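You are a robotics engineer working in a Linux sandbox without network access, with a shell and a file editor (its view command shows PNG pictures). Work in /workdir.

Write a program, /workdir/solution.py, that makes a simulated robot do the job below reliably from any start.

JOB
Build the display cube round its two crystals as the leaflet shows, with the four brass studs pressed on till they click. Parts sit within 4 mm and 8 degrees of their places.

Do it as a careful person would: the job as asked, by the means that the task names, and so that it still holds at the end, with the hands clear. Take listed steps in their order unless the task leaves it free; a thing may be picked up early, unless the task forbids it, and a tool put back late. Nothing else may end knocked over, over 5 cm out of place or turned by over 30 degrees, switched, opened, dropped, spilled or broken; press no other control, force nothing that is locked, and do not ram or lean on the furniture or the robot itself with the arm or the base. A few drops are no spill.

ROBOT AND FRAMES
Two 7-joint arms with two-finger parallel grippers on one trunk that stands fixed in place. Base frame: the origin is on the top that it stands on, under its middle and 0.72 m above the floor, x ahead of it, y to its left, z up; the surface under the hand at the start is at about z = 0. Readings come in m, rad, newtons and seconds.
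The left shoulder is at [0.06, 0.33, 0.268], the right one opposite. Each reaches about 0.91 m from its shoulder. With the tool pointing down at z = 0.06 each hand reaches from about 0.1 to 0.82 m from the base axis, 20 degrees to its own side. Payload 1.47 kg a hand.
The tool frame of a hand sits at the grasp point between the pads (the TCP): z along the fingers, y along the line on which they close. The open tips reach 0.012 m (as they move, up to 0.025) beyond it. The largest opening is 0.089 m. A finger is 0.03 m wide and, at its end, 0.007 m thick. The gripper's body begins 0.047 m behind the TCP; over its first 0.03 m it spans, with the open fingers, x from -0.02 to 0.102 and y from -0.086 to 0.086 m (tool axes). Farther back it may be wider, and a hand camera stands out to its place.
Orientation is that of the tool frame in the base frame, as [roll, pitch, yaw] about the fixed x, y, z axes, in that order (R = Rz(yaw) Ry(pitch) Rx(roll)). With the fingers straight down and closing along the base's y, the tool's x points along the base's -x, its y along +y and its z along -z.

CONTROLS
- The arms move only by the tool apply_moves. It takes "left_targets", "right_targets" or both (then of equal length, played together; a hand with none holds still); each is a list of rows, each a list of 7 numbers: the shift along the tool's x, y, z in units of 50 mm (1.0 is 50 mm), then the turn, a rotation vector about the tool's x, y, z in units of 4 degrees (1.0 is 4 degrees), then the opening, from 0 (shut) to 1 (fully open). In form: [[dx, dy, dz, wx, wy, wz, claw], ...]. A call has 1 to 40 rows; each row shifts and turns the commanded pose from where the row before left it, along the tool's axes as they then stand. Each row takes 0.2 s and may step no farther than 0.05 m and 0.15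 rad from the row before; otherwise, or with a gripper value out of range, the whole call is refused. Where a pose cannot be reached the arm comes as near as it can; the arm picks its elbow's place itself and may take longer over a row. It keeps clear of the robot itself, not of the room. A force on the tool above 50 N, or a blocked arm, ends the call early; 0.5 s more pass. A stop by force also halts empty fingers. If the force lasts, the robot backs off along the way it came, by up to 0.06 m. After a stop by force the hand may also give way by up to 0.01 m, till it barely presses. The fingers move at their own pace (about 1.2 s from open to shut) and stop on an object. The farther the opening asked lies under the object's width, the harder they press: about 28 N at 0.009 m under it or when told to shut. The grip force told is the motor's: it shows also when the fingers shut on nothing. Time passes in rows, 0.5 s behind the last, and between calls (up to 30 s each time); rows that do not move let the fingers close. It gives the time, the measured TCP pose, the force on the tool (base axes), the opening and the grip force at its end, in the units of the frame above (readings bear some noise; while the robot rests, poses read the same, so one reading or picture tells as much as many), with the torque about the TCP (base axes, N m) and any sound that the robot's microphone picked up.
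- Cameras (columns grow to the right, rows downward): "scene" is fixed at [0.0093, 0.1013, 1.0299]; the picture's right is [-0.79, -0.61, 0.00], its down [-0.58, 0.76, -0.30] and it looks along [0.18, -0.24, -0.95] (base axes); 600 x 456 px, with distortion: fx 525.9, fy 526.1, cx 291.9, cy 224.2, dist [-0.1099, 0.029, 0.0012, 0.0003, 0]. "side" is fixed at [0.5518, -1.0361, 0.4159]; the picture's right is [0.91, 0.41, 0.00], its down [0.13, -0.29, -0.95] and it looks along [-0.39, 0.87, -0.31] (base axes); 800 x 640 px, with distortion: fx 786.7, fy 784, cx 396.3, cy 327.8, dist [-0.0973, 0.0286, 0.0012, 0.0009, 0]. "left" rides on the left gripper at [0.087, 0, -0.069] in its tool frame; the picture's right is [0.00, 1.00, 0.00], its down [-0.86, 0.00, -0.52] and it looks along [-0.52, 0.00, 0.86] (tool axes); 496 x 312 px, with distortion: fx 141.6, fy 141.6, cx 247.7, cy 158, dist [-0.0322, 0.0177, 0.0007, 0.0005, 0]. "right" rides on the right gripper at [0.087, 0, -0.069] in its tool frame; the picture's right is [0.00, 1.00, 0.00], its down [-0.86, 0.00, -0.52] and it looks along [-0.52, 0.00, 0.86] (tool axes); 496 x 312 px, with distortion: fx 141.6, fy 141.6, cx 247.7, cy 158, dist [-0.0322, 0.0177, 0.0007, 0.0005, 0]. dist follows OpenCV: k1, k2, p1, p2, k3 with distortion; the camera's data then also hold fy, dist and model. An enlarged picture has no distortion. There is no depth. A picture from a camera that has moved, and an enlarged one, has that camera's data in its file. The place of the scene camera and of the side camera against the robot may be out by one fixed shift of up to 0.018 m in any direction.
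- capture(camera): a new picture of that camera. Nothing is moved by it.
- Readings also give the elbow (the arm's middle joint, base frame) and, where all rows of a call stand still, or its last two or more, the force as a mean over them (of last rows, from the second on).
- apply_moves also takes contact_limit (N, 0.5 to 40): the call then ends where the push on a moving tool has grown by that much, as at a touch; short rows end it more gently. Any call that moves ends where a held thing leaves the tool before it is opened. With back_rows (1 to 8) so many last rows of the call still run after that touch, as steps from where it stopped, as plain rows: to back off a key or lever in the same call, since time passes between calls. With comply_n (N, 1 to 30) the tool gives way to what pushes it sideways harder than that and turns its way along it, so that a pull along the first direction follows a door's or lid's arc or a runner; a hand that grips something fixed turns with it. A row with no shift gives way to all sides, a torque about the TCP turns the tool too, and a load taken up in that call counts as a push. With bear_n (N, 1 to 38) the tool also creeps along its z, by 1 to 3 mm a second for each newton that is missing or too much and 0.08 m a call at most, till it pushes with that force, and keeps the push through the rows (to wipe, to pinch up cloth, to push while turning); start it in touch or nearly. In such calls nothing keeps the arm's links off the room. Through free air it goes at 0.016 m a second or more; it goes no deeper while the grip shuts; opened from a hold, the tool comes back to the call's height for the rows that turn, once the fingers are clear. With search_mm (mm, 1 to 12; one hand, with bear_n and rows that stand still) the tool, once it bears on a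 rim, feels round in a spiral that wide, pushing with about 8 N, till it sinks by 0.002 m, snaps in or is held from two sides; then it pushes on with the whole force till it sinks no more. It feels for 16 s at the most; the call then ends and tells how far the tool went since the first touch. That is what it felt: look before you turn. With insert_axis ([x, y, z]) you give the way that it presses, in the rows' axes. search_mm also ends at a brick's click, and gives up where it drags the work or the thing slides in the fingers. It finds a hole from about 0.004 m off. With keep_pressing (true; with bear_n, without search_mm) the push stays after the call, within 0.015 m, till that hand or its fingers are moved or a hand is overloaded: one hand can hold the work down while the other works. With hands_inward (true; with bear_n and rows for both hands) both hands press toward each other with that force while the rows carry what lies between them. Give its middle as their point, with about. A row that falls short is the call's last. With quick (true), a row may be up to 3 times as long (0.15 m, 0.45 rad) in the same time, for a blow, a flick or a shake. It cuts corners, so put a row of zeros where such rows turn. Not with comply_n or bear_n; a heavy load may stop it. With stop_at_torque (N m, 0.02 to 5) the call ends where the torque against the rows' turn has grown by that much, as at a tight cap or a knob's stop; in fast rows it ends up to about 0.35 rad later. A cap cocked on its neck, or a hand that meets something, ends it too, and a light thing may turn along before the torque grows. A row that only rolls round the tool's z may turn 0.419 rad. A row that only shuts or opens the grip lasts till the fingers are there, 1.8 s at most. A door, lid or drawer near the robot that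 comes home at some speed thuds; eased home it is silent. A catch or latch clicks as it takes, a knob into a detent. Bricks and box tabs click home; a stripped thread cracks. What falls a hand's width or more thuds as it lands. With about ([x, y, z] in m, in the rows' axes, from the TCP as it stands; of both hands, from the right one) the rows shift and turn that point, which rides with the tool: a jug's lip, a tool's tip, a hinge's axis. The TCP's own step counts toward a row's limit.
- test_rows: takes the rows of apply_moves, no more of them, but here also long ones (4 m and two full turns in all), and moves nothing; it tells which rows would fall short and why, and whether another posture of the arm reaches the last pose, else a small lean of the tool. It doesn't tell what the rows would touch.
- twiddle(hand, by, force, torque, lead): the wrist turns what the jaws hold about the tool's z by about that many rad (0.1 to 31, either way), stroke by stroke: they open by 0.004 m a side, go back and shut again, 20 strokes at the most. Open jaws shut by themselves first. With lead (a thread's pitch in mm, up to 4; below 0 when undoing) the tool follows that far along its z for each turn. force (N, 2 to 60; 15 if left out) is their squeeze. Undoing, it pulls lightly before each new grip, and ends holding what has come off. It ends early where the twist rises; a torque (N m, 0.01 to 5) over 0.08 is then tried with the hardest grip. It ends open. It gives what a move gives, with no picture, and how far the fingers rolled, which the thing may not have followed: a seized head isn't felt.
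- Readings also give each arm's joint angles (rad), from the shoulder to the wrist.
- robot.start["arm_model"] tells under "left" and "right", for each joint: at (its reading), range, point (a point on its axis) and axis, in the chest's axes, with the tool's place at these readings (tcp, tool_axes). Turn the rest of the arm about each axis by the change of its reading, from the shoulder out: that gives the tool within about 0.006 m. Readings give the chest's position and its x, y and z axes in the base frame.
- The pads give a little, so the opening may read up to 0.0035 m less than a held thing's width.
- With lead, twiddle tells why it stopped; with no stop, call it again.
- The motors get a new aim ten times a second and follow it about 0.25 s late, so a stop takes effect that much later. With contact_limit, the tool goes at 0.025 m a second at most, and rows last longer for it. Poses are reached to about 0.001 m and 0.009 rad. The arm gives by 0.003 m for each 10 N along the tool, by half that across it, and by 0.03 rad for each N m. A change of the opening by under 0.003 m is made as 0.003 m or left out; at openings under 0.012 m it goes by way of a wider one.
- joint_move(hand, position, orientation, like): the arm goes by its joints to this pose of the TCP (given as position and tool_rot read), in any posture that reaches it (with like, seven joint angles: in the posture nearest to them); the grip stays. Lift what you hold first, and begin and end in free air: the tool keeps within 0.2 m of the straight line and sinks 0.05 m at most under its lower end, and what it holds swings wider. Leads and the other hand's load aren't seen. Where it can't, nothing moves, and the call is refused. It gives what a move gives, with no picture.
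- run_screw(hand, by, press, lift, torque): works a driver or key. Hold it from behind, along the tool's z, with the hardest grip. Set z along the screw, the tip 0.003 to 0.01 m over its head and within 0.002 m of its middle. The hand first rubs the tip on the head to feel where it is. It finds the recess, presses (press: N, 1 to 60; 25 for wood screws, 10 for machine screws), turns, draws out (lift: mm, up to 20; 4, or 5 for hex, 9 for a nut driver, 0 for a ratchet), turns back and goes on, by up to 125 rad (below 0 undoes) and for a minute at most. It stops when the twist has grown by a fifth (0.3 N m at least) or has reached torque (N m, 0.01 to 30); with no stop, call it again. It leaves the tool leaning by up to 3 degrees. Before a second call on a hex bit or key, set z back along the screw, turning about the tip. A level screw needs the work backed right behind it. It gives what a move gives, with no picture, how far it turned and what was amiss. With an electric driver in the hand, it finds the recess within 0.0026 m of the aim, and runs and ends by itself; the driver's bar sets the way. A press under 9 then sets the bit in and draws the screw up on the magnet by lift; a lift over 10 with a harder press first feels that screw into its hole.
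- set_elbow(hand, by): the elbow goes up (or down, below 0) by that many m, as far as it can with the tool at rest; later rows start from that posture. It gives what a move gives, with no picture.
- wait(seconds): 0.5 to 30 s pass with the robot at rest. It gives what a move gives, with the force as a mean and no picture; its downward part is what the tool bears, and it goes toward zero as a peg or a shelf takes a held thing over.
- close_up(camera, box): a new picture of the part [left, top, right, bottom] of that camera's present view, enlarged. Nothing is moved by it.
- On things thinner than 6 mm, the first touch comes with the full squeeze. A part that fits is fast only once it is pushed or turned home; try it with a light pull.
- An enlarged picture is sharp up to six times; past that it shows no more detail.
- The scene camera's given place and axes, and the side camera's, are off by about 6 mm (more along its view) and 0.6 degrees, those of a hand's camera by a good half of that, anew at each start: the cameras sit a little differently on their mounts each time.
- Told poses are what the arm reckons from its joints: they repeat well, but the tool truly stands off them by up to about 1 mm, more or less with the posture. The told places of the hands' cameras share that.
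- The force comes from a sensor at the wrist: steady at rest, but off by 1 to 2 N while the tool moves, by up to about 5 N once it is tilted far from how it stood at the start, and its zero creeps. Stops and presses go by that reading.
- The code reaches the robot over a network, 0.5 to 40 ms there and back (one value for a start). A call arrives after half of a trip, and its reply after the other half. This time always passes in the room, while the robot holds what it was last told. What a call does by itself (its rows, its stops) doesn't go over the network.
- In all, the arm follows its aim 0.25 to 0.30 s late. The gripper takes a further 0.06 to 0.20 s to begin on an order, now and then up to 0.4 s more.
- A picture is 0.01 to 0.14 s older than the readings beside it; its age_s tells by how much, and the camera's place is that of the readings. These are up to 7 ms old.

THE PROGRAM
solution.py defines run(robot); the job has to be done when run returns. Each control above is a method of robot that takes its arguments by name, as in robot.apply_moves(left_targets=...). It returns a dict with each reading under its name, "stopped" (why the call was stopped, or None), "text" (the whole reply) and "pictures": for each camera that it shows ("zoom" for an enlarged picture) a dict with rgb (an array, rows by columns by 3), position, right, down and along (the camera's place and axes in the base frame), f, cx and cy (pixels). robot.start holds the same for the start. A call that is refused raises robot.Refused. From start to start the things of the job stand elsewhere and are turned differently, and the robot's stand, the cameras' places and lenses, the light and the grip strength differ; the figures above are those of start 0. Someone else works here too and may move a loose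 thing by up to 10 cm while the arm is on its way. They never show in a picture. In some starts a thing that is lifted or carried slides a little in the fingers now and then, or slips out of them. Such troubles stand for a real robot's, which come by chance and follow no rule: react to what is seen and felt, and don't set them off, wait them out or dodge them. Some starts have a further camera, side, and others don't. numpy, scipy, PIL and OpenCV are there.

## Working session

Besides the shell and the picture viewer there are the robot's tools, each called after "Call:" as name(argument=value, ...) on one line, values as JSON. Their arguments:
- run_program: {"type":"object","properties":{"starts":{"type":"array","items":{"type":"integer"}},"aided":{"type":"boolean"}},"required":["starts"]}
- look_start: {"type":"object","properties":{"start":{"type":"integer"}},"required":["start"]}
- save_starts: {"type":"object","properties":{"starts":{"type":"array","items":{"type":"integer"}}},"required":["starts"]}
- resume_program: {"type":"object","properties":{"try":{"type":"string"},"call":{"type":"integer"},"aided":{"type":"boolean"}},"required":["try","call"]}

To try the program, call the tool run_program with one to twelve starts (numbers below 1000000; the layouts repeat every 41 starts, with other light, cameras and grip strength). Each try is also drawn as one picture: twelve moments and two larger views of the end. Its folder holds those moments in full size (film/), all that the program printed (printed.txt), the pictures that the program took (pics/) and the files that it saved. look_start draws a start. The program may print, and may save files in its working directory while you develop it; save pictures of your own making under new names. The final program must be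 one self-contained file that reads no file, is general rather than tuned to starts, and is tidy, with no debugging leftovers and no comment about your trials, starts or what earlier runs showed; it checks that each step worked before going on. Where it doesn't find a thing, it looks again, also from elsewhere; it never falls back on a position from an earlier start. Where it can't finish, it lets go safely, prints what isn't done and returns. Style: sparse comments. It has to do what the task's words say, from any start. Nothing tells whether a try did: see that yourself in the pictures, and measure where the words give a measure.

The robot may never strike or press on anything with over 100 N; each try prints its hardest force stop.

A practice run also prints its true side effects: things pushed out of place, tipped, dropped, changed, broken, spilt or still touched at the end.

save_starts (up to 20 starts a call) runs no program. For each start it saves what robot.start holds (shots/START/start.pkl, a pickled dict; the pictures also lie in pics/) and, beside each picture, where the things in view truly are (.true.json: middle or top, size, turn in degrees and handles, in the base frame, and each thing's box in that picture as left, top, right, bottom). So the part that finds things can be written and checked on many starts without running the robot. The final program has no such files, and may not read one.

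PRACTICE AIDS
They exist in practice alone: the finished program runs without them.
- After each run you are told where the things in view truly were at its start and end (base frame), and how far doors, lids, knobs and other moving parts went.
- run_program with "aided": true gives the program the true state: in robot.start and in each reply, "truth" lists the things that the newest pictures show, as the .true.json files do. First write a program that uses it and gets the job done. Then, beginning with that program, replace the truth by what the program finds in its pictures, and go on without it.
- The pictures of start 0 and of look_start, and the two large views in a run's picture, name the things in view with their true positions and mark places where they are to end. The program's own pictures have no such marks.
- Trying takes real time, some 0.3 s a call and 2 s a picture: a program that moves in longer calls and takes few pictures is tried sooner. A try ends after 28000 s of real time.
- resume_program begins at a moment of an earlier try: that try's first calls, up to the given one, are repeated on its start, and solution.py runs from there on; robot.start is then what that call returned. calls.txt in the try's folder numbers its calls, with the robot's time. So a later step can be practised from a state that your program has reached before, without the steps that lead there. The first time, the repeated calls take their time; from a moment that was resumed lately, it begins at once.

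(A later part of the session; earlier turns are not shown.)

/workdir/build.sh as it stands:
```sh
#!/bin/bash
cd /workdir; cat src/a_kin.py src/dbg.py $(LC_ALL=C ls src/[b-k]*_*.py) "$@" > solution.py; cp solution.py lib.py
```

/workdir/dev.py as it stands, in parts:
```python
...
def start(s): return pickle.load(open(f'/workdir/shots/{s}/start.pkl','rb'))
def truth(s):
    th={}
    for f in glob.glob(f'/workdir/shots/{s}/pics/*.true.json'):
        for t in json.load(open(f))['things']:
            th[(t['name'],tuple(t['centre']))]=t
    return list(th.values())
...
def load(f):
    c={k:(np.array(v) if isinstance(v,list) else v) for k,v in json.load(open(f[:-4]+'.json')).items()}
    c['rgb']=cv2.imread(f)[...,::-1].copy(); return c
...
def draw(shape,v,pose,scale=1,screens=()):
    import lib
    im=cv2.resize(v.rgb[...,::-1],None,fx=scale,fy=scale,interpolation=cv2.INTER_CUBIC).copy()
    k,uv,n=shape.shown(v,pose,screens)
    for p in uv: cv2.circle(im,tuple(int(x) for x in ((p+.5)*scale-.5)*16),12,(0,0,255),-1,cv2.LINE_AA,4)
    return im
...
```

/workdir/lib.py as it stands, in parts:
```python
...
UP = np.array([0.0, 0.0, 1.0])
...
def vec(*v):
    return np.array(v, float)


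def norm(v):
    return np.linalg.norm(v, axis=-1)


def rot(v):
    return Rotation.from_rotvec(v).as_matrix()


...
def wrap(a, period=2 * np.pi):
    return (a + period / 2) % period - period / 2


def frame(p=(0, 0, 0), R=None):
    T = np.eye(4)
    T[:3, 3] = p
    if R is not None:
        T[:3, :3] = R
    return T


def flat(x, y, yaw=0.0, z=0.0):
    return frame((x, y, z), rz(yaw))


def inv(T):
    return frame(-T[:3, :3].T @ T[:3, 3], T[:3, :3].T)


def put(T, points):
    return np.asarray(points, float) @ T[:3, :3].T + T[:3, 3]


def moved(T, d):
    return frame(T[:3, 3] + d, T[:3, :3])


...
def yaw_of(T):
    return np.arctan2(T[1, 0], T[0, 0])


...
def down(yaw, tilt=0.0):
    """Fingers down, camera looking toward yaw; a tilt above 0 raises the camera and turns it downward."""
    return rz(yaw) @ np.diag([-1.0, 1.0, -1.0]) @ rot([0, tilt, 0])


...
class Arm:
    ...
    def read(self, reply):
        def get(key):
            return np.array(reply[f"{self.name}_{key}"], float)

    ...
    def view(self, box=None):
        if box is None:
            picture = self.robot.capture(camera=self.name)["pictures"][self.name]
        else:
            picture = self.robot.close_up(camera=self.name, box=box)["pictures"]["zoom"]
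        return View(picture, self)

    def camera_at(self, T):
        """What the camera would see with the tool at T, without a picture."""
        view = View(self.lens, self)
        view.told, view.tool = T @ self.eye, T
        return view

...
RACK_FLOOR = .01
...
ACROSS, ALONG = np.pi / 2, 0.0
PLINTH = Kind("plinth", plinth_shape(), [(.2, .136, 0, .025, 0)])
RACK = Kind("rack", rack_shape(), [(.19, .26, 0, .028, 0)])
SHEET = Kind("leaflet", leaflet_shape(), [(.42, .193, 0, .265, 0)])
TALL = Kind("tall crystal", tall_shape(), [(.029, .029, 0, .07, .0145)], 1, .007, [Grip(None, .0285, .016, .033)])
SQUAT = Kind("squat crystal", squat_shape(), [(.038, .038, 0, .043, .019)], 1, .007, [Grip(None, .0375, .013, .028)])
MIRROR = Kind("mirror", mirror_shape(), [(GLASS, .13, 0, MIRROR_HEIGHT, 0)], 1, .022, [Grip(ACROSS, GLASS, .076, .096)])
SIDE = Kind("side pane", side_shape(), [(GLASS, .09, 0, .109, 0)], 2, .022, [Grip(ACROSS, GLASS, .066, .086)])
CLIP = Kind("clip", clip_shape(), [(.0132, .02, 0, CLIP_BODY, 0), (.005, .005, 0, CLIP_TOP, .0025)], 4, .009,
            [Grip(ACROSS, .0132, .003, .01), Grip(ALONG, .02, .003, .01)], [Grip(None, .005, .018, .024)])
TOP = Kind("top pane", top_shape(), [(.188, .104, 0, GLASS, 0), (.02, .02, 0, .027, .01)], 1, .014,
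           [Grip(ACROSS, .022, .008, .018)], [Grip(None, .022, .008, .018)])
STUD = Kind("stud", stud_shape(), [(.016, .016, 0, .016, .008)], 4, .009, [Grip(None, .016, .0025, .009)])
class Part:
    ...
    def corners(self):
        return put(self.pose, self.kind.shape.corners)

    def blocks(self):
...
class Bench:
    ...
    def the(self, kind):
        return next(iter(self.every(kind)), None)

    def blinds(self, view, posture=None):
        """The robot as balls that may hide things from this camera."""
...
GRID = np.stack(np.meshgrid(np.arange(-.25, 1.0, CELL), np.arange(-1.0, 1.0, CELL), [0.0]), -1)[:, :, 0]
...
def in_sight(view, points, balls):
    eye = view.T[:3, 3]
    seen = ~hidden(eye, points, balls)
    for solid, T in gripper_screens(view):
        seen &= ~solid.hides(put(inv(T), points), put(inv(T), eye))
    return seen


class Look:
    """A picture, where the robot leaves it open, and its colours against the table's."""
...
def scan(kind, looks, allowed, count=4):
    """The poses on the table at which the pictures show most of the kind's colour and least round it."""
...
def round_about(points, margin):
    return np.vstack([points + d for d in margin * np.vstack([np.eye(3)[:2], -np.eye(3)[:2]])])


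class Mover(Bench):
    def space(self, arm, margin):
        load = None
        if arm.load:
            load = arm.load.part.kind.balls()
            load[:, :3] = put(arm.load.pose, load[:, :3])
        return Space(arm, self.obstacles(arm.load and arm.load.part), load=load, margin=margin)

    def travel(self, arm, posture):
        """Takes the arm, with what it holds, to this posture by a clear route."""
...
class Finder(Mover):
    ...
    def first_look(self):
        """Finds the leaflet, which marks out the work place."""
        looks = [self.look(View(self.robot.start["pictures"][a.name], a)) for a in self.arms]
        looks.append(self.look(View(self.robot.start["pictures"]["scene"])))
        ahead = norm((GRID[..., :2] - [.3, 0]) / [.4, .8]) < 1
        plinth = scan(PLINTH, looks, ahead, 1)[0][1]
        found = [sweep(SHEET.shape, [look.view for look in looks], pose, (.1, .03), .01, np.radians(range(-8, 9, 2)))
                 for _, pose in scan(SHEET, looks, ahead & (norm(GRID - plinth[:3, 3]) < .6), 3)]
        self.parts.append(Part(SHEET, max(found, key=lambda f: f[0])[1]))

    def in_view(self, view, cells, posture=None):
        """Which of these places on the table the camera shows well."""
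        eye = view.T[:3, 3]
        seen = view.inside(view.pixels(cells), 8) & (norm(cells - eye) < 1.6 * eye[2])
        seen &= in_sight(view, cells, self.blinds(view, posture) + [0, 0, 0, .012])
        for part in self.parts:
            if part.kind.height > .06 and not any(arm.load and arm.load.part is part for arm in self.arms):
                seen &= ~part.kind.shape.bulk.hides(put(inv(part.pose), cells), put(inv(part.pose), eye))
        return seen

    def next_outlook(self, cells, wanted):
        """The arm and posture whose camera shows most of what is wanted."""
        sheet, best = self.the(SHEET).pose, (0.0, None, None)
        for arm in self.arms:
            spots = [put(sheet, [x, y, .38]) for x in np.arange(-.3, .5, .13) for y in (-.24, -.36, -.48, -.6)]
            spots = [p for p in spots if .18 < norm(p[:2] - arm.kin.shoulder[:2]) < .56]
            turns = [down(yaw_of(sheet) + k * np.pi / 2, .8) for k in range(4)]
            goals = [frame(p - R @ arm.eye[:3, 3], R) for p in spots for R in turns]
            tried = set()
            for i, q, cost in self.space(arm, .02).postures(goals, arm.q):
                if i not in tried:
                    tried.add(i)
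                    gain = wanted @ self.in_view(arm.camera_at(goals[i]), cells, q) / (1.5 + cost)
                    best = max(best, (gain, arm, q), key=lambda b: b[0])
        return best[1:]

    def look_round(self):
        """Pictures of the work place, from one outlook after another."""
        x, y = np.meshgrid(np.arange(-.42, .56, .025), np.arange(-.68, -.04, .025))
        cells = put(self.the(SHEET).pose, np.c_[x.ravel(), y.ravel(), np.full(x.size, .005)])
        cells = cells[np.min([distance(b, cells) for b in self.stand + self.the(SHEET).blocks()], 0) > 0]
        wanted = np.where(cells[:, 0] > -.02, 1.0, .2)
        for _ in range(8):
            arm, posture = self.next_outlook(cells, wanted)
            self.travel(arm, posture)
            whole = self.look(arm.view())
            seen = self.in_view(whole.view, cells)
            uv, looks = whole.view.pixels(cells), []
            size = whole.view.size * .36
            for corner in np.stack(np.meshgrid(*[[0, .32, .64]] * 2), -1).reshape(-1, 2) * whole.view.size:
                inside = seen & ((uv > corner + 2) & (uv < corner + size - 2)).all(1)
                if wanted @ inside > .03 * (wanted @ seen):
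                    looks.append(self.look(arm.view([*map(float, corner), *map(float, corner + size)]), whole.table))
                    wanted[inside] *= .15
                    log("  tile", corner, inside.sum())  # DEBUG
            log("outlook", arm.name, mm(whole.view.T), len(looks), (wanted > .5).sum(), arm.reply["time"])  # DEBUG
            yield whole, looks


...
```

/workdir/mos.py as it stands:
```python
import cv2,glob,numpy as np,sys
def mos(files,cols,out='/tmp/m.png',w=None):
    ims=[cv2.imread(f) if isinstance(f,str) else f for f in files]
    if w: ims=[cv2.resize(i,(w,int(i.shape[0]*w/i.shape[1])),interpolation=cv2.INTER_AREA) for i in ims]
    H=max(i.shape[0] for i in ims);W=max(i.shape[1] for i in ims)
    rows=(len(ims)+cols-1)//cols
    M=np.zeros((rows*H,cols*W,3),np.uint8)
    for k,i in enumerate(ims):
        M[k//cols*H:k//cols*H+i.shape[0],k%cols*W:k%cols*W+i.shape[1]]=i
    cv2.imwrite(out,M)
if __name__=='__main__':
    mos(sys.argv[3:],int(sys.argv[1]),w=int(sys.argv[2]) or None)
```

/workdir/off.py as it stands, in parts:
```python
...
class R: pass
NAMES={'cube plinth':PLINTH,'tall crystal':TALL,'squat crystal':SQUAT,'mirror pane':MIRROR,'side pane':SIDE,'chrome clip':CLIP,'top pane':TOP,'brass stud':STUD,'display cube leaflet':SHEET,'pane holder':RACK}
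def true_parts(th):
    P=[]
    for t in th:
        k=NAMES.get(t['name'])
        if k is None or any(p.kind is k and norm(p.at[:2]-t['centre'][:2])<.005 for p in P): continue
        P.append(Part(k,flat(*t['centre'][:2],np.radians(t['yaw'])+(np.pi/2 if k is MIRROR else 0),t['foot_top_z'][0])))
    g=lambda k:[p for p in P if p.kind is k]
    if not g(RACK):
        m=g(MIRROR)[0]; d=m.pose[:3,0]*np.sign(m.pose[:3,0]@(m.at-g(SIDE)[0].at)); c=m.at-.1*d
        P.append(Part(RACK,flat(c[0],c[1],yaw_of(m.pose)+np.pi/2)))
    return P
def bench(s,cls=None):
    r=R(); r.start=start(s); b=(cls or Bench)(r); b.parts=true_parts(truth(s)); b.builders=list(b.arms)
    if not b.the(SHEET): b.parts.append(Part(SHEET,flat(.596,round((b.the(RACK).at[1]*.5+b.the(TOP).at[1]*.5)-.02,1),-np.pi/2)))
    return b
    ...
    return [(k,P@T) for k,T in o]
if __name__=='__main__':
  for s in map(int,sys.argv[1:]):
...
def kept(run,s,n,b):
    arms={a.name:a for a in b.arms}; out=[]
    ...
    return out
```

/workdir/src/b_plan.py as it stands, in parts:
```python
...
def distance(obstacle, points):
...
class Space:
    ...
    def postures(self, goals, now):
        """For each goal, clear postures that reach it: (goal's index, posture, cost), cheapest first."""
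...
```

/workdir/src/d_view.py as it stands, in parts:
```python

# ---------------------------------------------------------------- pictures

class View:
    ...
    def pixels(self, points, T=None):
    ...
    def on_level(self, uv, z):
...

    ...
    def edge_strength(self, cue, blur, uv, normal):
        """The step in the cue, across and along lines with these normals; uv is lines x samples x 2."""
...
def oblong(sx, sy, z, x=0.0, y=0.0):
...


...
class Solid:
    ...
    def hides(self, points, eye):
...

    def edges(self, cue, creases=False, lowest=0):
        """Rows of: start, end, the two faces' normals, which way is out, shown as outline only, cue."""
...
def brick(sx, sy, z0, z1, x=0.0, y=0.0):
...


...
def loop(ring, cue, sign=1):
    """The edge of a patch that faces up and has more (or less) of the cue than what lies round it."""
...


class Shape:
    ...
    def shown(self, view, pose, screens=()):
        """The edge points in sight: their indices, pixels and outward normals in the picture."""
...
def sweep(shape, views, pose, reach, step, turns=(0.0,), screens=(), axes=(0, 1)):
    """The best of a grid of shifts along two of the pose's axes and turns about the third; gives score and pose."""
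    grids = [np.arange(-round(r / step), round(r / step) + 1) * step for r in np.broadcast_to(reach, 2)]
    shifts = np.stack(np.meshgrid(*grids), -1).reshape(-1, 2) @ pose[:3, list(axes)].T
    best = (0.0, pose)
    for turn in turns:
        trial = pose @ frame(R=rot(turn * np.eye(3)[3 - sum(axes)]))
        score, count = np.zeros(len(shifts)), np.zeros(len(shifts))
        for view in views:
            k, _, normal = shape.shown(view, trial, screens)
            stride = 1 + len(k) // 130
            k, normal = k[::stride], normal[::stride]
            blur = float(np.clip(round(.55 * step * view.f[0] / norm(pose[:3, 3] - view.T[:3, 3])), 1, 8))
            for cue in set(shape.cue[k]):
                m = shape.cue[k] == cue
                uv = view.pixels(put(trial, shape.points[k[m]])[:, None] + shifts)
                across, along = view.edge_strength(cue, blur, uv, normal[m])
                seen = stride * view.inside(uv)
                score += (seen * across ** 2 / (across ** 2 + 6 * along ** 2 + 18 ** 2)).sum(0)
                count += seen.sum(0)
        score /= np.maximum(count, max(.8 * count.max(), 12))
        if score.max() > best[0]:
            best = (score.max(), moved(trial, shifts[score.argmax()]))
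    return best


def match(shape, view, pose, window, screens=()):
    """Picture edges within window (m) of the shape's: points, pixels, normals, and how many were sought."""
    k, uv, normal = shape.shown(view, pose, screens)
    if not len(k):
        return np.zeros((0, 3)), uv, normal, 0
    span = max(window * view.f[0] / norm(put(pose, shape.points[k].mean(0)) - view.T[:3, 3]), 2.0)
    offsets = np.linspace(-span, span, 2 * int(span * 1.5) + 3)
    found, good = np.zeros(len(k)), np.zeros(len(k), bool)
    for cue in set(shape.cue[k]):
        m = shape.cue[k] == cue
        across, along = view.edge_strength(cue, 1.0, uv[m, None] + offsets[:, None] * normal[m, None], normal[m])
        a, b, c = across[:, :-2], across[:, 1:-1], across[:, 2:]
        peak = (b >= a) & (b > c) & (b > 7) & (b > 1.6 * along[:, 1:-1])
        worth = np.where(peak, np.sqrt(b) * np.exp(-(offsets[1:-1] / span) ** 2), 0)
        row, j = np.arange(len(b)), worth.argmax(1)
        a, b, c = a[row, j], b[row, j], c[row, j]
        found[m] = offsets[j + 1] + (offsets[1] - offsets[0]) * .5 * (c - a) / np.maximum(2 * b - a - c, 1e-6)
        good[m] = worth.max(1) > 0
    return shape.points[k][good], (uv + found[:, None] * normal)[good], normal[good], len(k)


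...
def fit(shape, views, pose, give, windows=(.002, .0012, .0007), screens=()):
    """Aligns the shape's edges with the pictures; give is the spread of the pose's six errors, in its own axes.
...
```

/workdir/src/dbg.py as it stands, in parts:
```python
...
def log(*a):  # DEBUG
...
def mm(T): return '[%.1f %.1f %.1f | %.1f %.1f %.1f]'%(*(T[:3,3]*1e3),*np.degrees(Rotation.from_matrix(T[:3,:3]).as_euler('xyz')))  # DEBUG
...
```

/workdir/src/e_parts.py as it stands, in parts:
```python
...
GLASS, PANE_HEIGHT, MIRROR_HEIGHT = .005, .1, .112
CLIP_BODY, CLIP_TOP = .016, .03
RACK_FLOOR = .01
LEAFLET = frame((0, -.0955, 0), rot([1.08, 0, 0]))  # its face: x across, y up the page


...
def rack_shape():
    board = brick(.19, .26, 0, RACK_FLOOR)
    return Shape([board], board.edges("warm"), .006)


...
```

```bash
cd /workdir; cat > src/hh_find.py <<'EOF'


# ---------------------------------------------------------------- looking round

BIG, PANES, SMALL = (PLINTH, RACK, TOP), (MIRROR, SIDE), (TALL, SQUAT, STUD, CLIP)
SLOTS = [(MIRROR, flat(0, .1, ACROSS, RACK_FLOOR)), *[(SIDE, flat(x, -.05, 0, RACK_FLOOR)) for x in (-.04, .04)]]


class Finder(Mover):
    def look(self, view, table=None):
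        return Look(view, self.blinds(view), table)

    def first_look(self):
        """Finds the leaflet, which marks out the work place."""
        looks = [self.look(View(self.robot.start["pictures"][a.name], a)) for a in self.arms]
        looks.append(self.look(View(self.robot.start["pictures"]["scene"])))
        ahead = norm((GRID[..., :2] - [.3, 0]) / [.4, .8]) < 1
        plinth = scan(PLINTH, looks, ahead, 1)[0][1]
        found = [sweep(SHEET.shape, [look.view for look in looks], pose, (.1, .03), .01, np.radians(range(-8, 9, 2)))
                 for _, pose in scan(SHEET, looks, ahead & (norm(GRID - plinth[:3, 3]) < .6), 3)]
        self.parts.append(Part(SHEET, max(found, key=lambda f: f[0])[1]))

    def in_view(self, view, cells, posture=None):
        """Which of these places on the table the camera shows well."""
        eye = view.T[:3, 3]
        seen = view.inside(view.pixels(cells), 8) & (norm(cells - eye) < 1.6 * eye[2])
        seen &= in_sight(view, cells, self.blinds(view, posture) + [0, 0, 0, .012])
        for part in self.parts:
            if part.kind.height > .06 and not any(arm.load and arm.load.part is part for arm in self.arms):
                seen &= ~part.kind.shape.bulk.hides(put(inv(part.pose), cells), put(inv(part.pose), eye))
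        return seen

    def next_outlook(self, cells, wanted):
        """The arm and posture whose camera shows most of what is wanted."""
        sheet, best = self.the(SHEET).pose, (0.0, None, None)
        for arm in self.arms:
            spots = [put(sheet, [x, y, .38]) for x in np.arange(-.3, .5, .13) for y in (-.24, -.36, -.48, -.6)]
            spots = [p for p in spots if .18 < norm(p[:2] - arm.kin.shoulder[:2]) < .56]
            turns = [down(yaw_of(sheet) + k * np.pi / 2, .8) for k in range(4)]
            goals = [frame(p - R @ arm.eye[:3, 3], R) for p in spots for R in turns]
            tried = set()
            for i, q, cost in self.space(arm, .02).postures(goals, arm.q):
                if i not in tried:
                    tried.add(i)
                    gain = wanted @ self.in_view(arm.camera_at(goals[i]), cells, q) / (1.5 + cost)
                    best = max(best, (gain, arm, q), key=lambda b: b[0])
        return best[1:]

    def look_round(self):
        """Pictures of the work place, from one outlook after another."""
        x, y = np.meshgrid(np.arange(-.42, .56, .025), np.arange(-.68, -.04, .025))
        cells = put(self.the(SHEET).pose, np.c_[x.ravel(), y.ravel(), np.full(x.size, .005)])
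        cells = cells[np.min([distance(b, cells) for b in self.stand + self.the(SHEET).blocks()], 0) > 0]
        wanted = np.where(cells[:, 0] > -.02, 1.0, .2)
        for _ in range(8):
            arm, posture = self.next_outlook(cells, wanted)
            self.travel(arm, posture)
            whole = self.look(arm.view())
            seen = self.in_view(whole.view, cells)
            uv, looks = whole.view.pixels(cells), []
            size = whole.view.size * .36
            for corner in np.stack(np.meshgrid(*[[0, .32, .64]] * 2), -1).reshape(-1, 2) * whole.view.size:
                inside = seen & ((uv > corner + 2) & (uv < corner + size - 2)).all(1)
                if wanted @ inside > .03 * (wanted @ seen):
                    looks.append(self.look(arm.view([*map(float, corner), *map(float, corner + size)]), whole.table))
                    wanted[inside] *= .15
                    log("  tile", corner, inside.sum())  # DEBUG
            log("outlook", arm.name, mm(whole.view.T), len(looks), (wanted > .5).sum(), arm.reply["time"])  # DEBUG
            yield whole, looks

    def work_zone(self, points):
        x, y, _ = np.moveaxis(put(inv(self.the(SHEET).pose), points), -1, 0)
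        return (x > -.5) & (x < .58) & (y > -.75) & (y < -.02) & (points[..., 0] > -.09)

    def find_big(self, kind, outlooks):
        allowed = self.work_zone(GRID)
        for part in self.parts:
            allowed &= distance(part.blocks()[0], GRID + .003 * UP) > .04
        best = (0.0, None)
        for whole, tiles in outlooks:
            for score, pose in scan(kind, [whole], allowed, 2):
                if score < .25:
                    break
                turns = [a + b for a in (-6, -3, 0, 3, 6) for b in {PLINTH: (0, 180), RACK: (0, 90)}.get(kind, [0])]
                _, pose = sweep(kind.shape, [whole.view], pose, .03, .005, np.radians(turns))
                pose, quality = fit(kind.shape, [t.view for t in tiles], pose, (.01, .01, 1e-5, 1e-5, 1e-5, .05), (.006, .004, .003))
                log("big", kind.name, mm(pose), round(score, 2), round(quality, 2))  # DEBUG
                best = max(best, (score * quality, pose), key=lambda b: b[0])
        return best
EOF
./build.sh; cat > fb.py <<'EOF'
from off import *
lib.log=lambda *a: None
for s in map(int,sys.argv[1:]):
    b=bench(s,Finder); true=b.parts; b.parts=[]; b.first_look(); out=[]; t0=time.time()
    O=[kept(16,s,n,b) for n in range(4)]; O=[(o[0],o[1:]) for o in O]
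    for k in BIG:
        T=[p for p in true if p.kind is k][0].pose; r=[]
        for o in O:
            q,p=b.find_big(k,[o])
            r.append('%.2f/%3.0f/%4.0f'%(q,norm(p[:2,3]-T[:2,3])*1e3,np.degrees(wrap(yaw_of(p)-yaw_of(T),2*np.pi if k is PLINTH else np.pi))) if p is not None else '      -      ')
        print(s,k.name[:4],' '.join(r),'%.0fs'%(time.time()-t0),flush=True)
EOF
(python3 fb.py 1 3 6 7 11 13 > /tmp/a.txt & python3 fb.py 15 18 21 24 29 36 > /tmp/b.txt; wait); cat /tmp/a.txt /tmp/b.txt
```

```text
1 plin 0.80/  3/   0 0.74/  3/   0       -       0.72/  3/   0 2s
1 rack 0.26/  3/   1 0.25/  5/   0 0.38/  4/   0 0.27/  8/   0 3s
1 top  0.32/  6/   1 0.54/  2/   1 0.02/695/ -12 0.28/  6/   2 4s
3 plin 0.40/  4/   0 0.38/  4/   0 0.46/  3/   0 0.23/  9/   1 2s
3 rack 0.23/ 10/  -0 0.26/  3/  -1 0.25/  4/  -1 0.29/ 14/  -0 3s
3 top  0.29/  2/  -1 0.06/557/  27 0.72/  3/  -0 0.28/  3/   1 5s
6 plin 0.67/  5/   0 0.55/  6/   0 0.64/  3/  -0 0.36/  4/   0 2s
6 rack 0.29/  8/   0 0.23/  8/   0 0.41/  4/   0 0.32/  6/   0 3s
6 top  0.56/  8/   0 0.54/  8/   0 0.32/  4/   0 0.05/752/  90 4s
7 plin 0.42/  5/  -0 0.67/  7/   1 0.59/  7/  -0 0.24/  7/  -0 2s
7 rack 0.18/  7/   0 0.28/  8/   0 0.24/ 12/   0 0.35/ 36/ -90 3s
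7 top  0.34/  3/   0 0.39/ 12/   1 0.43/  7/  -0 0.05/548/ -21 4s
11 plin 0.50/  6/  -0 0.47/  3/  -1 0.52/  3/  -0 0.56/  8/  -0 2s
11 rack 0.26/  5/  -1 0.32/  4/  -1 0.31/  7/  -1 0.22/  9/  -1 3s
11 top  0.37/  7/  -0 0.06/329/ -15 0.39/  4/  -0 0.54/  6/   0 5s
13 plin 0.60/  5/  -0 0.48/  3/   0 0.15/ 19/-173       -       2s
13 rack 0.35/  3/   1 0.44/  2/   0 0.23/ 54/ -90 0.44/  1/   0 3s
13 top  0.06/ 27/ -23 0.53/  5/  -0 0.34/  4/   0       -       4s
15 plin 0.53/  6/  -0 0.44/  4/  -1 0.41/  7/  -2 0.37/  5/  -1 2s
15 rack 0.28/  8/   0 0.26/  4/   0 0.24/  7/   0 0.34/  3/  -1 3s
15 top  0.26/  5/   0 0.56/  8/   0 0.74/  3/   0 0.06/230/  -8 4s
18 plin 0.61/  3/  -0 0.65/  3/  -0 0.56/  2/  -0 0.48/  5/  -0 2s
18 rack 0.35/  2/  -0 0.39/  3/  -0 0.38/  2/  -0 0.44/  4/  -0 3s
18 top  0.49/  2/  -0 0.62/  2/  -0 0.71/  2/  -0 0.43/  6/  -0 4s
21 plin 0.75/  3/   0 0.24/  3/   0 0.28/ 15/-180 0.63/  1/   1 2s
21 rack 0.23/  4/   1       -       0.49/  5/   0 0.42/  4/   1 3s
21 top  0.36/  3/   0 0.72/  2/   0 0.04/534/  -8 0.77/  4/   0 4s
24 plin 0.71/  5/  -0 0.48/ 10/   0 0.29/  5/  -0       -       2s
24 rack 0.18/ 46/ -90 0.38/ 23/  -0 0.15/  8/  -1 0.36/ 23/   0 3s
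24 top  0.38/  5/   0 0.36/  9/  -0 0.77/  4/   0       -       4s
29 plin 0.64/  3/   0 0.58/  2/  -0 0.23/  4/  -0 0.49/  2/  -1 2s
29 rack 0.25/  9/   1 0.20/ 19/   1       -       0.35/ 27/  -0 3s
29 top  0.26/  2/   1 0.45/  2/   1 0.76/  3/   1 0.28/  7/   0 4s
36 plin 0.68/  8/   0 0.46/  7/   0 0.42/  1/   0 0.65/  9/   0 2s
36 rack 0.33/  8/   1 0.25/ 57/ -89 0.24/ 53/ -89 0.29/ 11/   0 3s
36 top  0.32/  8/   0 0.05/272/  13 0.27/  7/   1 0.42/  8/  -0 4s
```

```bash
cd /workdir; cat > v1.py <<'EOF'
from off import *
from mos import mos
ims=[]
for s,n in ((36,1),(24,0),(29,1),(7,3),(13,2),(1,0)):
    b=bench(s,Finder); o=kept(16,s,n,b); v=o[0].view
    r=b.the(RACK); uv=v.pixels(r.corners()).mean(0)
    t=min(o[1:],key=lambda l:norm(l.view.pixels(r.at)-l.view.size/2))
    ims.append(draw(RACK.shape,t.view,r.pose))
mos(ims,3)
EOF
python3 v1.py
```

```text
(no output)
```

View /tmp/m.png

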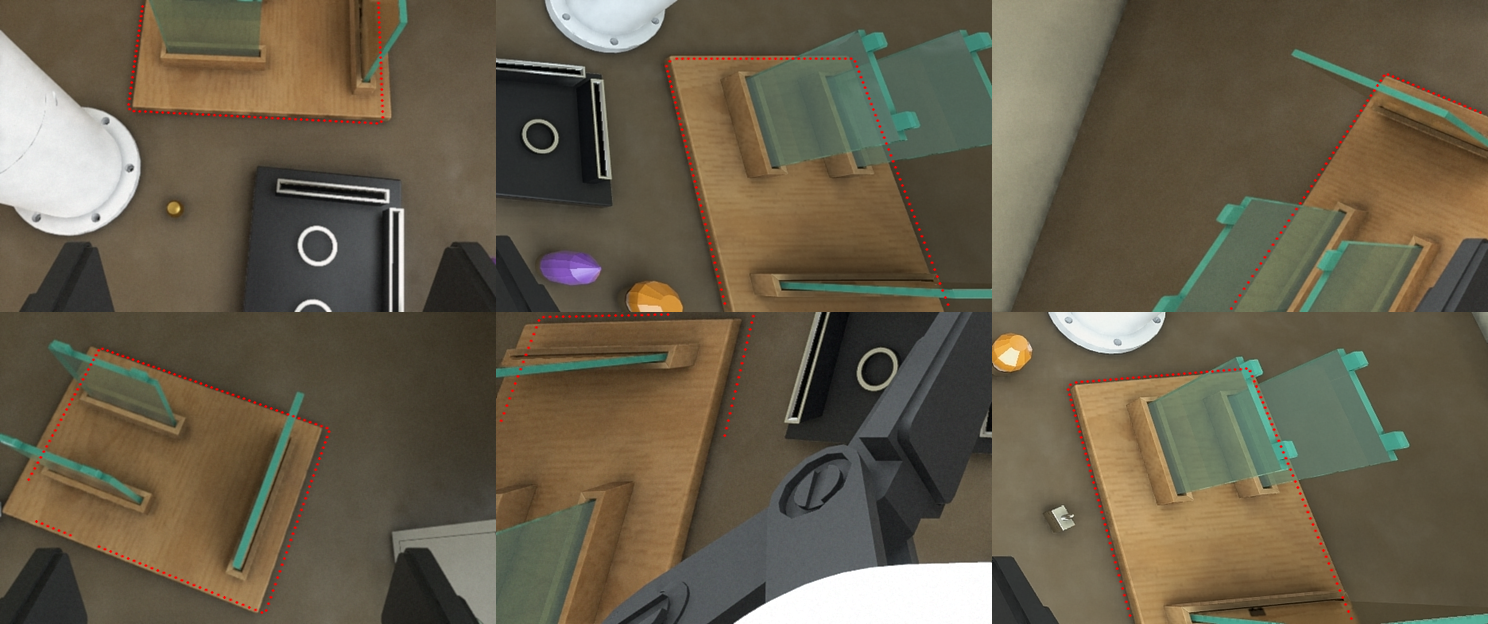

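```bash
cd /workdir; python3 - <<'EOF'
from off import *
n=0
for s in range(40):
    th=truth(s); r=[t for t in th if t['name']=='pane holder']
    if r:
        r=r[0]; T=flat(*r['centre'][:2],np.radians(r['yaw']))
        print(s,r['size'],r['foot_top_z'],[(t['name'][:1],put(inv(T),t['centre'])[:2].round(4).tolist(),round(wrap(np.radians(t['yaw']-r['yaw']))*57.3)) for t in th if t['name'] in('mirror pane','side pane')])
print(truth(0)[0])
EOF
```

```text
1 [0.19, 0.26, 0.028] [0.0, 0.028] [('m', [0.0007, 0.1003], 0), ('s', [-0.0395, -0.0497], 0), ('s', [0.0397, -0.0507], 0)]
3 [0.19, 0.26, 0.028] [0.0, 0.028] [('m', [0.0002, 0.0999], 0), ('s', [-0.0402, -0.0497], 0), ('s', [0.0401, -0.0502], 0)]
10 [0.19, 0.26, 0.028] [0.0, 0.028] [('m', [0.0002, 0.1002], 0), ('s', [-0.0394, -0.0503], 0), ('s', [0.0402, -0.0497], 0)]
15 [0.19, 0.26, 0.028] [0.0, 0.028] [('m', [-0.0007, 0.1003], 0), ('s', [-0.0398, -0.0497], 0), ('s', [0.0405, -0.0497], 0)]
16 [0.19, 0.26, 0.028] [0.0, 0.028] [('m', [-0.0009, 0.1], 0), ('s', [-0.0393, -0.0504], 0), ('s', [0.0403, -0.0496], 0)]
18 [0.19, 0.26, 0.028] [0.0, 0.028] [('m', [0.0008, 0.1002], 0), ('s', [-0.0413, -0.0495], 0), ('s', [0.0393, -0.05], 0)]
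24 [0.19, 0.26, 0.028] [0.0, 0.028] [('m', [0.0002, 0.1001], 0), ('s', [-0.0407, -0.0499], 0), ('s', [0.0394, -0.0501], 0)]
30 [0.19, 0.26, 0.028] [0.0, 0.028] [('m', [-0.001, 0.1003], 0), ('s', [-0.0405, -0.0493], 0), ('s', [0.0396, -0.0499], 0)]
34 [0.19, 0.26, 0.028] [0.0, 0.028] [('m', [0.0, 0.0998], 0), ('s', [-0.0403, -0.0502], 0), ('s', [0.0391, -0.0504], 0)]
{'name': 'cube plinth', 'centre': [0.277, -0.088, 0.02], 'size': [0.2, 0.136, 0.04], 'yaw': -176.0, 'tilt': 0, 'foot_top_z': [0.0, 0.04], 'box': [148, -6, 232, 109]}
```

```bash
cd /workdir; python3 - <<'EOF'
import re
s=open('src/e_parts.py').read()
s=s.replace('''    board = brick(.19, .26, 0, RACK_FLOOR)
    return Shape([board], board.edges("warm"), .006)''','''    board = brick(.19, .26, 0, RACK_FLOOR)
    rims = [put(T, oblong(GLASS, *size)) for T, size in zip(SLOTS, ((.13, MIRROR_HEIGHT), *[(.09, PANE_HEIGHT)] * 2))]
    return Shape([board], board.edges("warm") + [e for rim in rims for e in loop(rim, "teal")], .006)''')
s=s.replace('''RACK_FLOOR = .01
''','''RACK_FLOOR = .01
SLOTS = [flat(0, .1, np.pi / 2, RACK_FLOOR), flat(-.04, -.05, 0, RACK_FLOOR), flat(.04, -.05, 0, RACK_FLOOR)]
''')
open('src/e_parts.py','w').write(s)
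s=open('src/hh_find.py').read()
s=re.sub(r'SLOTS = .*\n','',s)
s=s.replace("RACK: (0, 90)}","RACK: (0, 90, 180, 270)}")
s=s.replace('''_, pose = sweep(kind.shape, [whole.view], pose, .03, .005, np.radians(turns))
                pose, quality = fit(kind.shape, [t.view for t in tiles], pose,''','''views = [t.view for t in tiles]
                _, pose = sweep(kind.shape, views, pose, .036, .004, np.radians(turns))
                pose, quality = fit(kind.shape, views, pose,''')
open('src/hh_find.py','w').write(s)
EOF
./build.sh; sed -i 's/2\*np.pi if k is PLINTH else np.pi/np.pi if k is TOP else 2*np.pi/' fb.py
(python3 fb.py 1 3 6 7 11 13 > /tmp/a.txt & python3 fb.py 15 18 21 24 29 36 > /tmp/b.txt; wait); cat /tmp/a.txt /tmp/b.txt
```

```text
1 plin 0.80/  3/   0 0.74/  3/   0       -       0.72/  3/   0 3s
1 rack 0.24/  6/  -0 0.28/  4/   0 0.42/  3/  -0 0.25/  8/  -0 6s
1 top  0.32/  6/   1 0.54/  2/   1 0.02/693/ -13 0.29/  6/   2 8s
3 plin 0.40/  3/   1 0.38/  4/   0 0.46/  3/   0 0.43/  5/   0 3s
3 rack 0.17/  8/  -1 0.26/  6/   0 0.24/  4/  -1 0.29/ 14/ 180 7s
3 top  0.28/  3/   2 0.06/544/  29 0.72/  3/  -0 0.28/  3/   1 8s
6 plin 0.68/  5/   0 0.55/  6/   0 0.63/  3/  -0 0.36/  4/   0 3s
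6 rack 0.24/  5/-180 0.23/  5/ 179 0.41/  4/   0 0.34/  5/-179 7s
6 top  0.56/  8/   0 0.54/  8/   0 0.39/  3/   1 0.05/752/ -89 9s
7 plin 0.42/  5/  -0 0.67/  7/   1 0.58/  7/  -0 0.24/  7/  -0 4s
7 rack 0.18/  9/ 179 0.27/  7/ 180 0.24/  9/ 179 0.34/  7/ 180 8s
7 top  0.35/  4/  -2 0.31/ 14/   0 0.47/  7/  -0 0.05/548/ -21 9s
11 plin 0.50/  6/  -0 0.48/  3/  -1 0.52/  3/  -0 0.56/  8/  -0 4s
11 rack 0.21/  8/ 179 0.32/  7/ 179 0.27/  7/ 179 0.32/  7/  -1 7s
11 top  0.37/  7/  -0 0.06/318/ -16 0.41/  2/  -0 0.54/  5/   0 9s
13 plin 0.60/  5/  -0 0.48/  3/   0 0.26/  9/  -0       -       3s
13 rack 0.41/  5/-180 0.42/  3/-180 0.23/ 54/  90 0.37/  3/-180 6s
13 top  0.06/ 40/ -32 0.56/  5/  -0 0.35/  7/   0       -       7s
15 plin 0.51/  6/   0 0.45/  4/  -1 0.42/  7/  -2 0.43/  4/  -1 3s
15 rack 0.28/  8/   0 0.33/  3/   0 0.26/ 28/-180 0.36/  3/  -0 6s
15 top  0.36/  3/  -1 0.55/  7/   0 0.74/  3/   0 0.06/260/  -8 8s
18 plin 0.61/  3/  -0 0.65/  3/  -0 0.55/  2/   0 0.49/  5/  -0 3s
18 rack 0.37/  3/   0 0.39/  3/  -0 0.38/  2/ 180 0.48/  4/  -0 7s
18 top  0.49/  2/  -0 0.62/  2/  -0 0.71/  2/  -0 0.43/  6/  -0 8s
21 plin 0.75/  3/   0 0.24/  3/   0 0.32/  4/   0 0.62/  1/   1 3s
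21 rack 0.23/  6/ 180       -       0.49/  5/-180 0.41/  4/   1 6s
21 top  0.36/  2/  -0 0.72/  2/   0 0.05/529/  -6 0.77/  4/   0 7s
24 plin 0.71/  5/  -0 0.48/ 10/   0 0.28/  7/  -0       -       3s
24 rack 0.18/ 31/  -0 0.46/  4/  -0 0.19/ 12/  -1 0.42/  4/  -0 6s
24 top  0.38/  5/   0 0.34/ 11/   0 0.77/  4/   0       -       8s
29 plin 0.64/  3/  -0 0.58/  2/  -0 0.23/  4/  -0 0.49/  2/  -1 3s
29 rack 0.18/  6/-179 0.28/  2/-180       -       0.40/  2/ 180 6s
29 top  0.26/  2/   1 0.44/  2/   1 0.76/  3/   1 0.31/  6/   2 8s
36 plin 0.68/  8/   0 0.46/  7/   0 0.42/  1/   0 0.65/  9/   0 3s
36 rack 0.35/  8/-180 0.21/ 10/-179 0.25/  3/-179 0.27/  8/   0 6s
36 top  0.32/  8/   0 0.06/277/  13 0.27/  7/   1 0.41/  8/  -0 8s
```

```bash
cd /workdir; python3 - <<'EOF'
s=open('src/d_view.py').read()
a=s.index('    best = (0.0, pose)\n    for turn in turns:'); b=s.index('def match(')
s=s[:a]+'''    trials = [pose @ frame(R=rot(turn * np.eye(3)[3 - sum(axes)])) for turn in turns]
    scores, counts = np.zeros((2, len(trials), len(shifts)))
    for trial, score, count in zip(trials, scores, counts):
        for view in views:
            k, _, normal = shape.shown(view, trial, screens)
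            stride = 1 + len(k) // 130
            k, normal = k[::stride], normal[::stride]
            blur = float(np.clip(round(.55 * step * view.f[0] / norm(pose[:3, 3] - view.T[:3, 3])), 1, 8))
            for cue in set(shape.cue[k]):
                m = shape.cue[k] == cue
                uv = view.pixels(put(trial, shape.points[k[m]])[:, None] + shifts)
                across, along = view.edge_strength(cue, blur, uv, normal[m])
                seen = stride * view.inside(uv)
                score += (seen * across ** 2 / (across ** 2 + 6 * along ** 2 + 18 ** 2)).sum(0)
                count += seen.sum(0)
    scores /= np.maximum(counts, max(.8 * counts.max(), 12))
    turn, shift = np.unravel_index(scores.argmax(), scores.shape)
    return scores.max(), moved(trials[turn], shifts[shift] * (scores.max() > 0))


'''+s[b:]
open('src/d_view.py','w').write(s)
s=open('off.py').read()
s=s.replace("P.append(Part(RACK,flat(c[0],c[1],yaw_of(m.pose)+np.pi/2)))","P.append(Part(RACK,flat(c[0],c[1],np.arctan2(d[1],d[0])-np.pi/2)))")
open('off.py','w').write(s)
EOF
./build.sh; sed -i 's/for k in BIG/for k in BIG[:2]/' fb.py
(python3 fb.py 1 3 6 7 11 13 > /tmp/a.txt & python3 fb.py 15 18 21 24 29 36 > /tmp/b.txt; wait); cat /tmp/a.txt /tmp/b.txt | grep rack
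```

```text
1 rack 0.24/  6/  -0 0.28/  4/   0 0.42/  3/  -0 0.25/  8/  -0 7s
3 rack 0.17/  8/  -1 0.26/  6/   0 0.24/  4/  -1 0.29/ 14/ 180 7s
6 rack 0.24/  5/   0 0.23/  5/  -1 0.41/  4/-180 0.34/  5/   1 6s
7 rack 0.18/  9/  -1 0.27/  7/  -0 0.24/  9/  -1 0.34/  7/  -0 7s
11 rack 0.21/  8/  -1 0.32/  7/  -1 0.27/  7/  -1 0.32/  7/ 179 7s
13 rack 0.41/  5/   0 0.42/  3/   0 0.23/ 54/ -90 0.37/  3/   0 6s
15 rack 0.28/  8/   0 0.33/  3/   0 0.26/ 28/-180 0.36/  3/  -0 6s
18 rack 0.37/  3/   0 0.39/  3/  -0 0.38/  2/ 180 0.48/  4/  -0 7s
21 rack 0.23/  6/  -0       -       0.49/  5/   0 0.40/  4/   1 6s
24 rack 0.18/ 31/  -0 0.46/  4/  -0 0.19/ 12/  -1 0.42/  4/  -0 6s
29 rack 0.18/  6/   1 0.28/  2/   0       -       0.40/  2/  -0 6s
36 rack 0.35/  8/   0 0.21/ 10/   1 0.25/  3/   1 0.29/ 11/-180 6s
```

```bash
cd /workdir; cat > v1.py <<'EOF'
from off import *
from mos import mos
lib.log=lambda *a: None
ims=[]
for s,n in ((3,3),(6,2),(11,3),(18,2),(36,3),(13,2)):
    b=bench(s,Finder); o=kept(16,s,n,b); v=o[0].view
    r=b.the(RACK); b.parts=[]; b.first_look()
    q,p=b.find_big(RACK,[(o[0],o[1:])])
    im=draw(RACK.shape,v,p,2)
    for t in o[1:]:
        c=v.pixels(t.view.on_level([[0,0],t.view.size],0))*2; cv2.rectangle(im,tuple(c[0].astype(int).tolist()),tuple(c[1].astype(int).tolist()),(0,255,0))
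    ims.append(im)
mos(ims,2,w=800)
EOF
python3 v1.py
```

```text
(no output)
```

View /tmp/m.png

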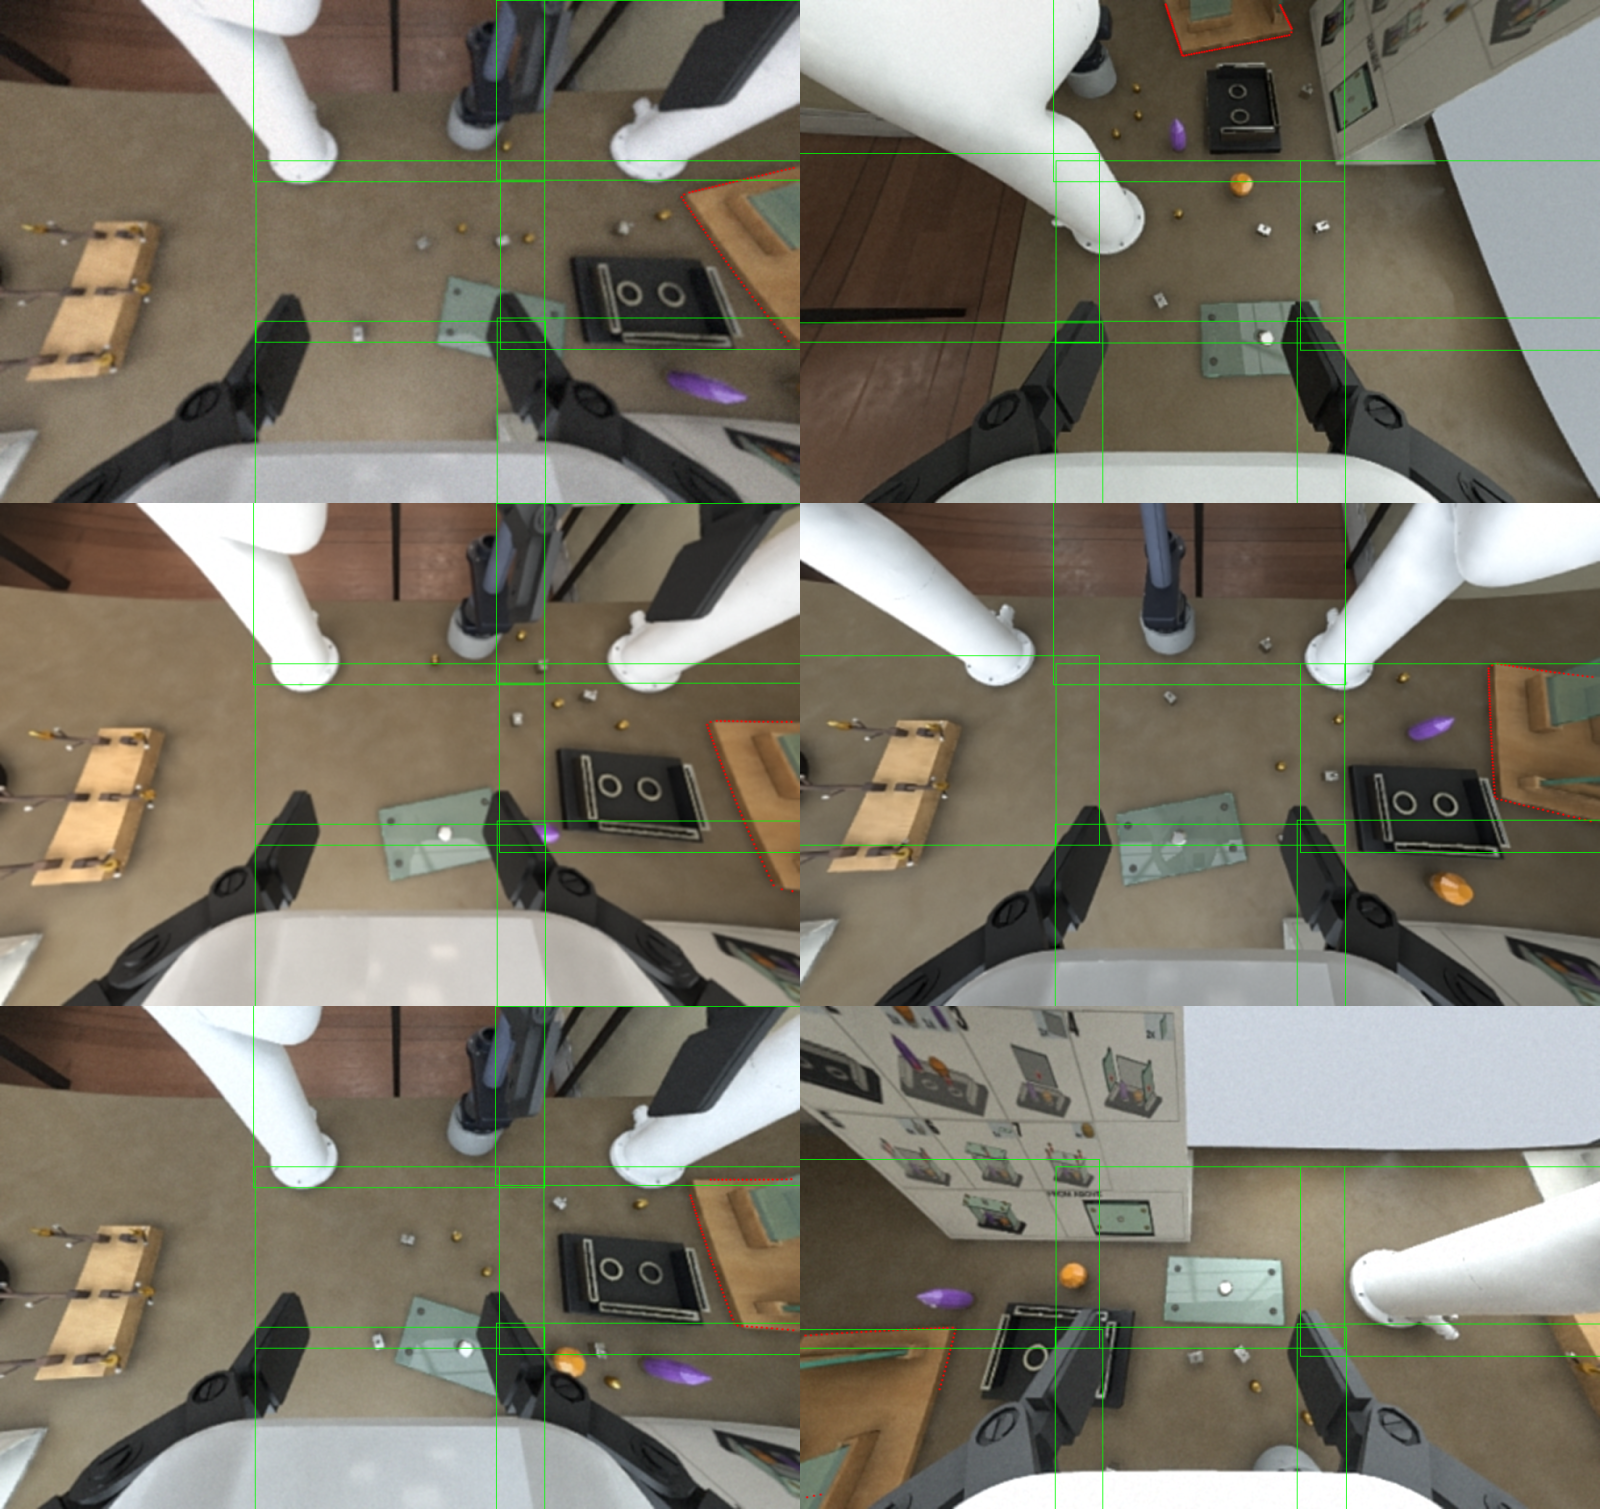

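```bash
cd /workdir; cat > sm.py <<'EOF'
from off import *
from mos import mos
lib.log=lambda *a: None
def bare_table(b,look,parts):
    view=look.view
    w,h=view.size.astype(int)
    uv=np.stack(np.meshgrid(np.arange(1.5,w,4),np.arange(1.5,h,4)),-1)
    zone=b.work_zone(view.on_level(uv,0.)).reshape(uv.shape[:2]).astype(np.uint8)
    mask=cv2.resize(zone,(w,h),interpolation=cv2.INTER_NEAREST)&view.open
    for p in parts:
        for s in [*p.kind.shape.solids, *([] if p.kind is PLINTH else [p.kind.shape.bulk])]:
            pts=put(p.pose,s.rings.reshape(-1,3)); pts=round_about(pts,.004)
            if (put(inv(view.T),pts)[:,2]>.01).all():
                cv2.fillConvexPoly(mask,cv2.convexHull(view.pixels(pts).astype(np.int32)),0)
    return mask
def stand_out(look,mask):
    small=lambda a: cv2.resize(a,None,fx=.25,fy=.25,interpolation=cv2.INTER_AREA)
    tone,m=small(look.tone),small(mask.astype(np.float32))
    back=np.zeros_like(tone)
    for spread in (3,1.5,1):
        w=(m*np.exp(-(((tone-back)/(spread*vec(.04,.05,.25)))**2).sum(-1)/2)+1e-6).astype(np.float32)
        back=cv2.GaussianBlur(tone*w[...,None],(0,0),5)/cv2.GaussianBlur(w,(0,0),5)[...,None]
    return look.tone-cv2.resize(back,mask.shape[::-1])
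if __name__=='__main__':
  ims=[]
  for s,n in ((3,0),(6,1),(13,1),(24,2)):
    b=bench(s,Finder); o=kept(16,s,n,b); big=[p for p in b.parts if p.kind not in SMALL]
    T=sorted(o[1:],key=lambda l:-sum(l.view.inside(l.view.pixels(p.at)) for p in b.parts if p.kind in SMALL))[:1]
    for l in T:
        m=bare_table(b,l,big); d=stand_out(l,m)
        ims+=[l.view.rgb[...,::-1]*(.4+.6*m[...,None]),np.clip(128+np.dstack([d[...,1]*500,d[...,2]*0,d[...,0]*500]),0,255)*m[...,None],np.clip(128+d[...,[2,2,2]]*150,0,255)*m[...,None]]
  mos([i.astype(np.uint8) for i in ims],3)
EOF
python3 sm.py
```

```text
(no output)
```

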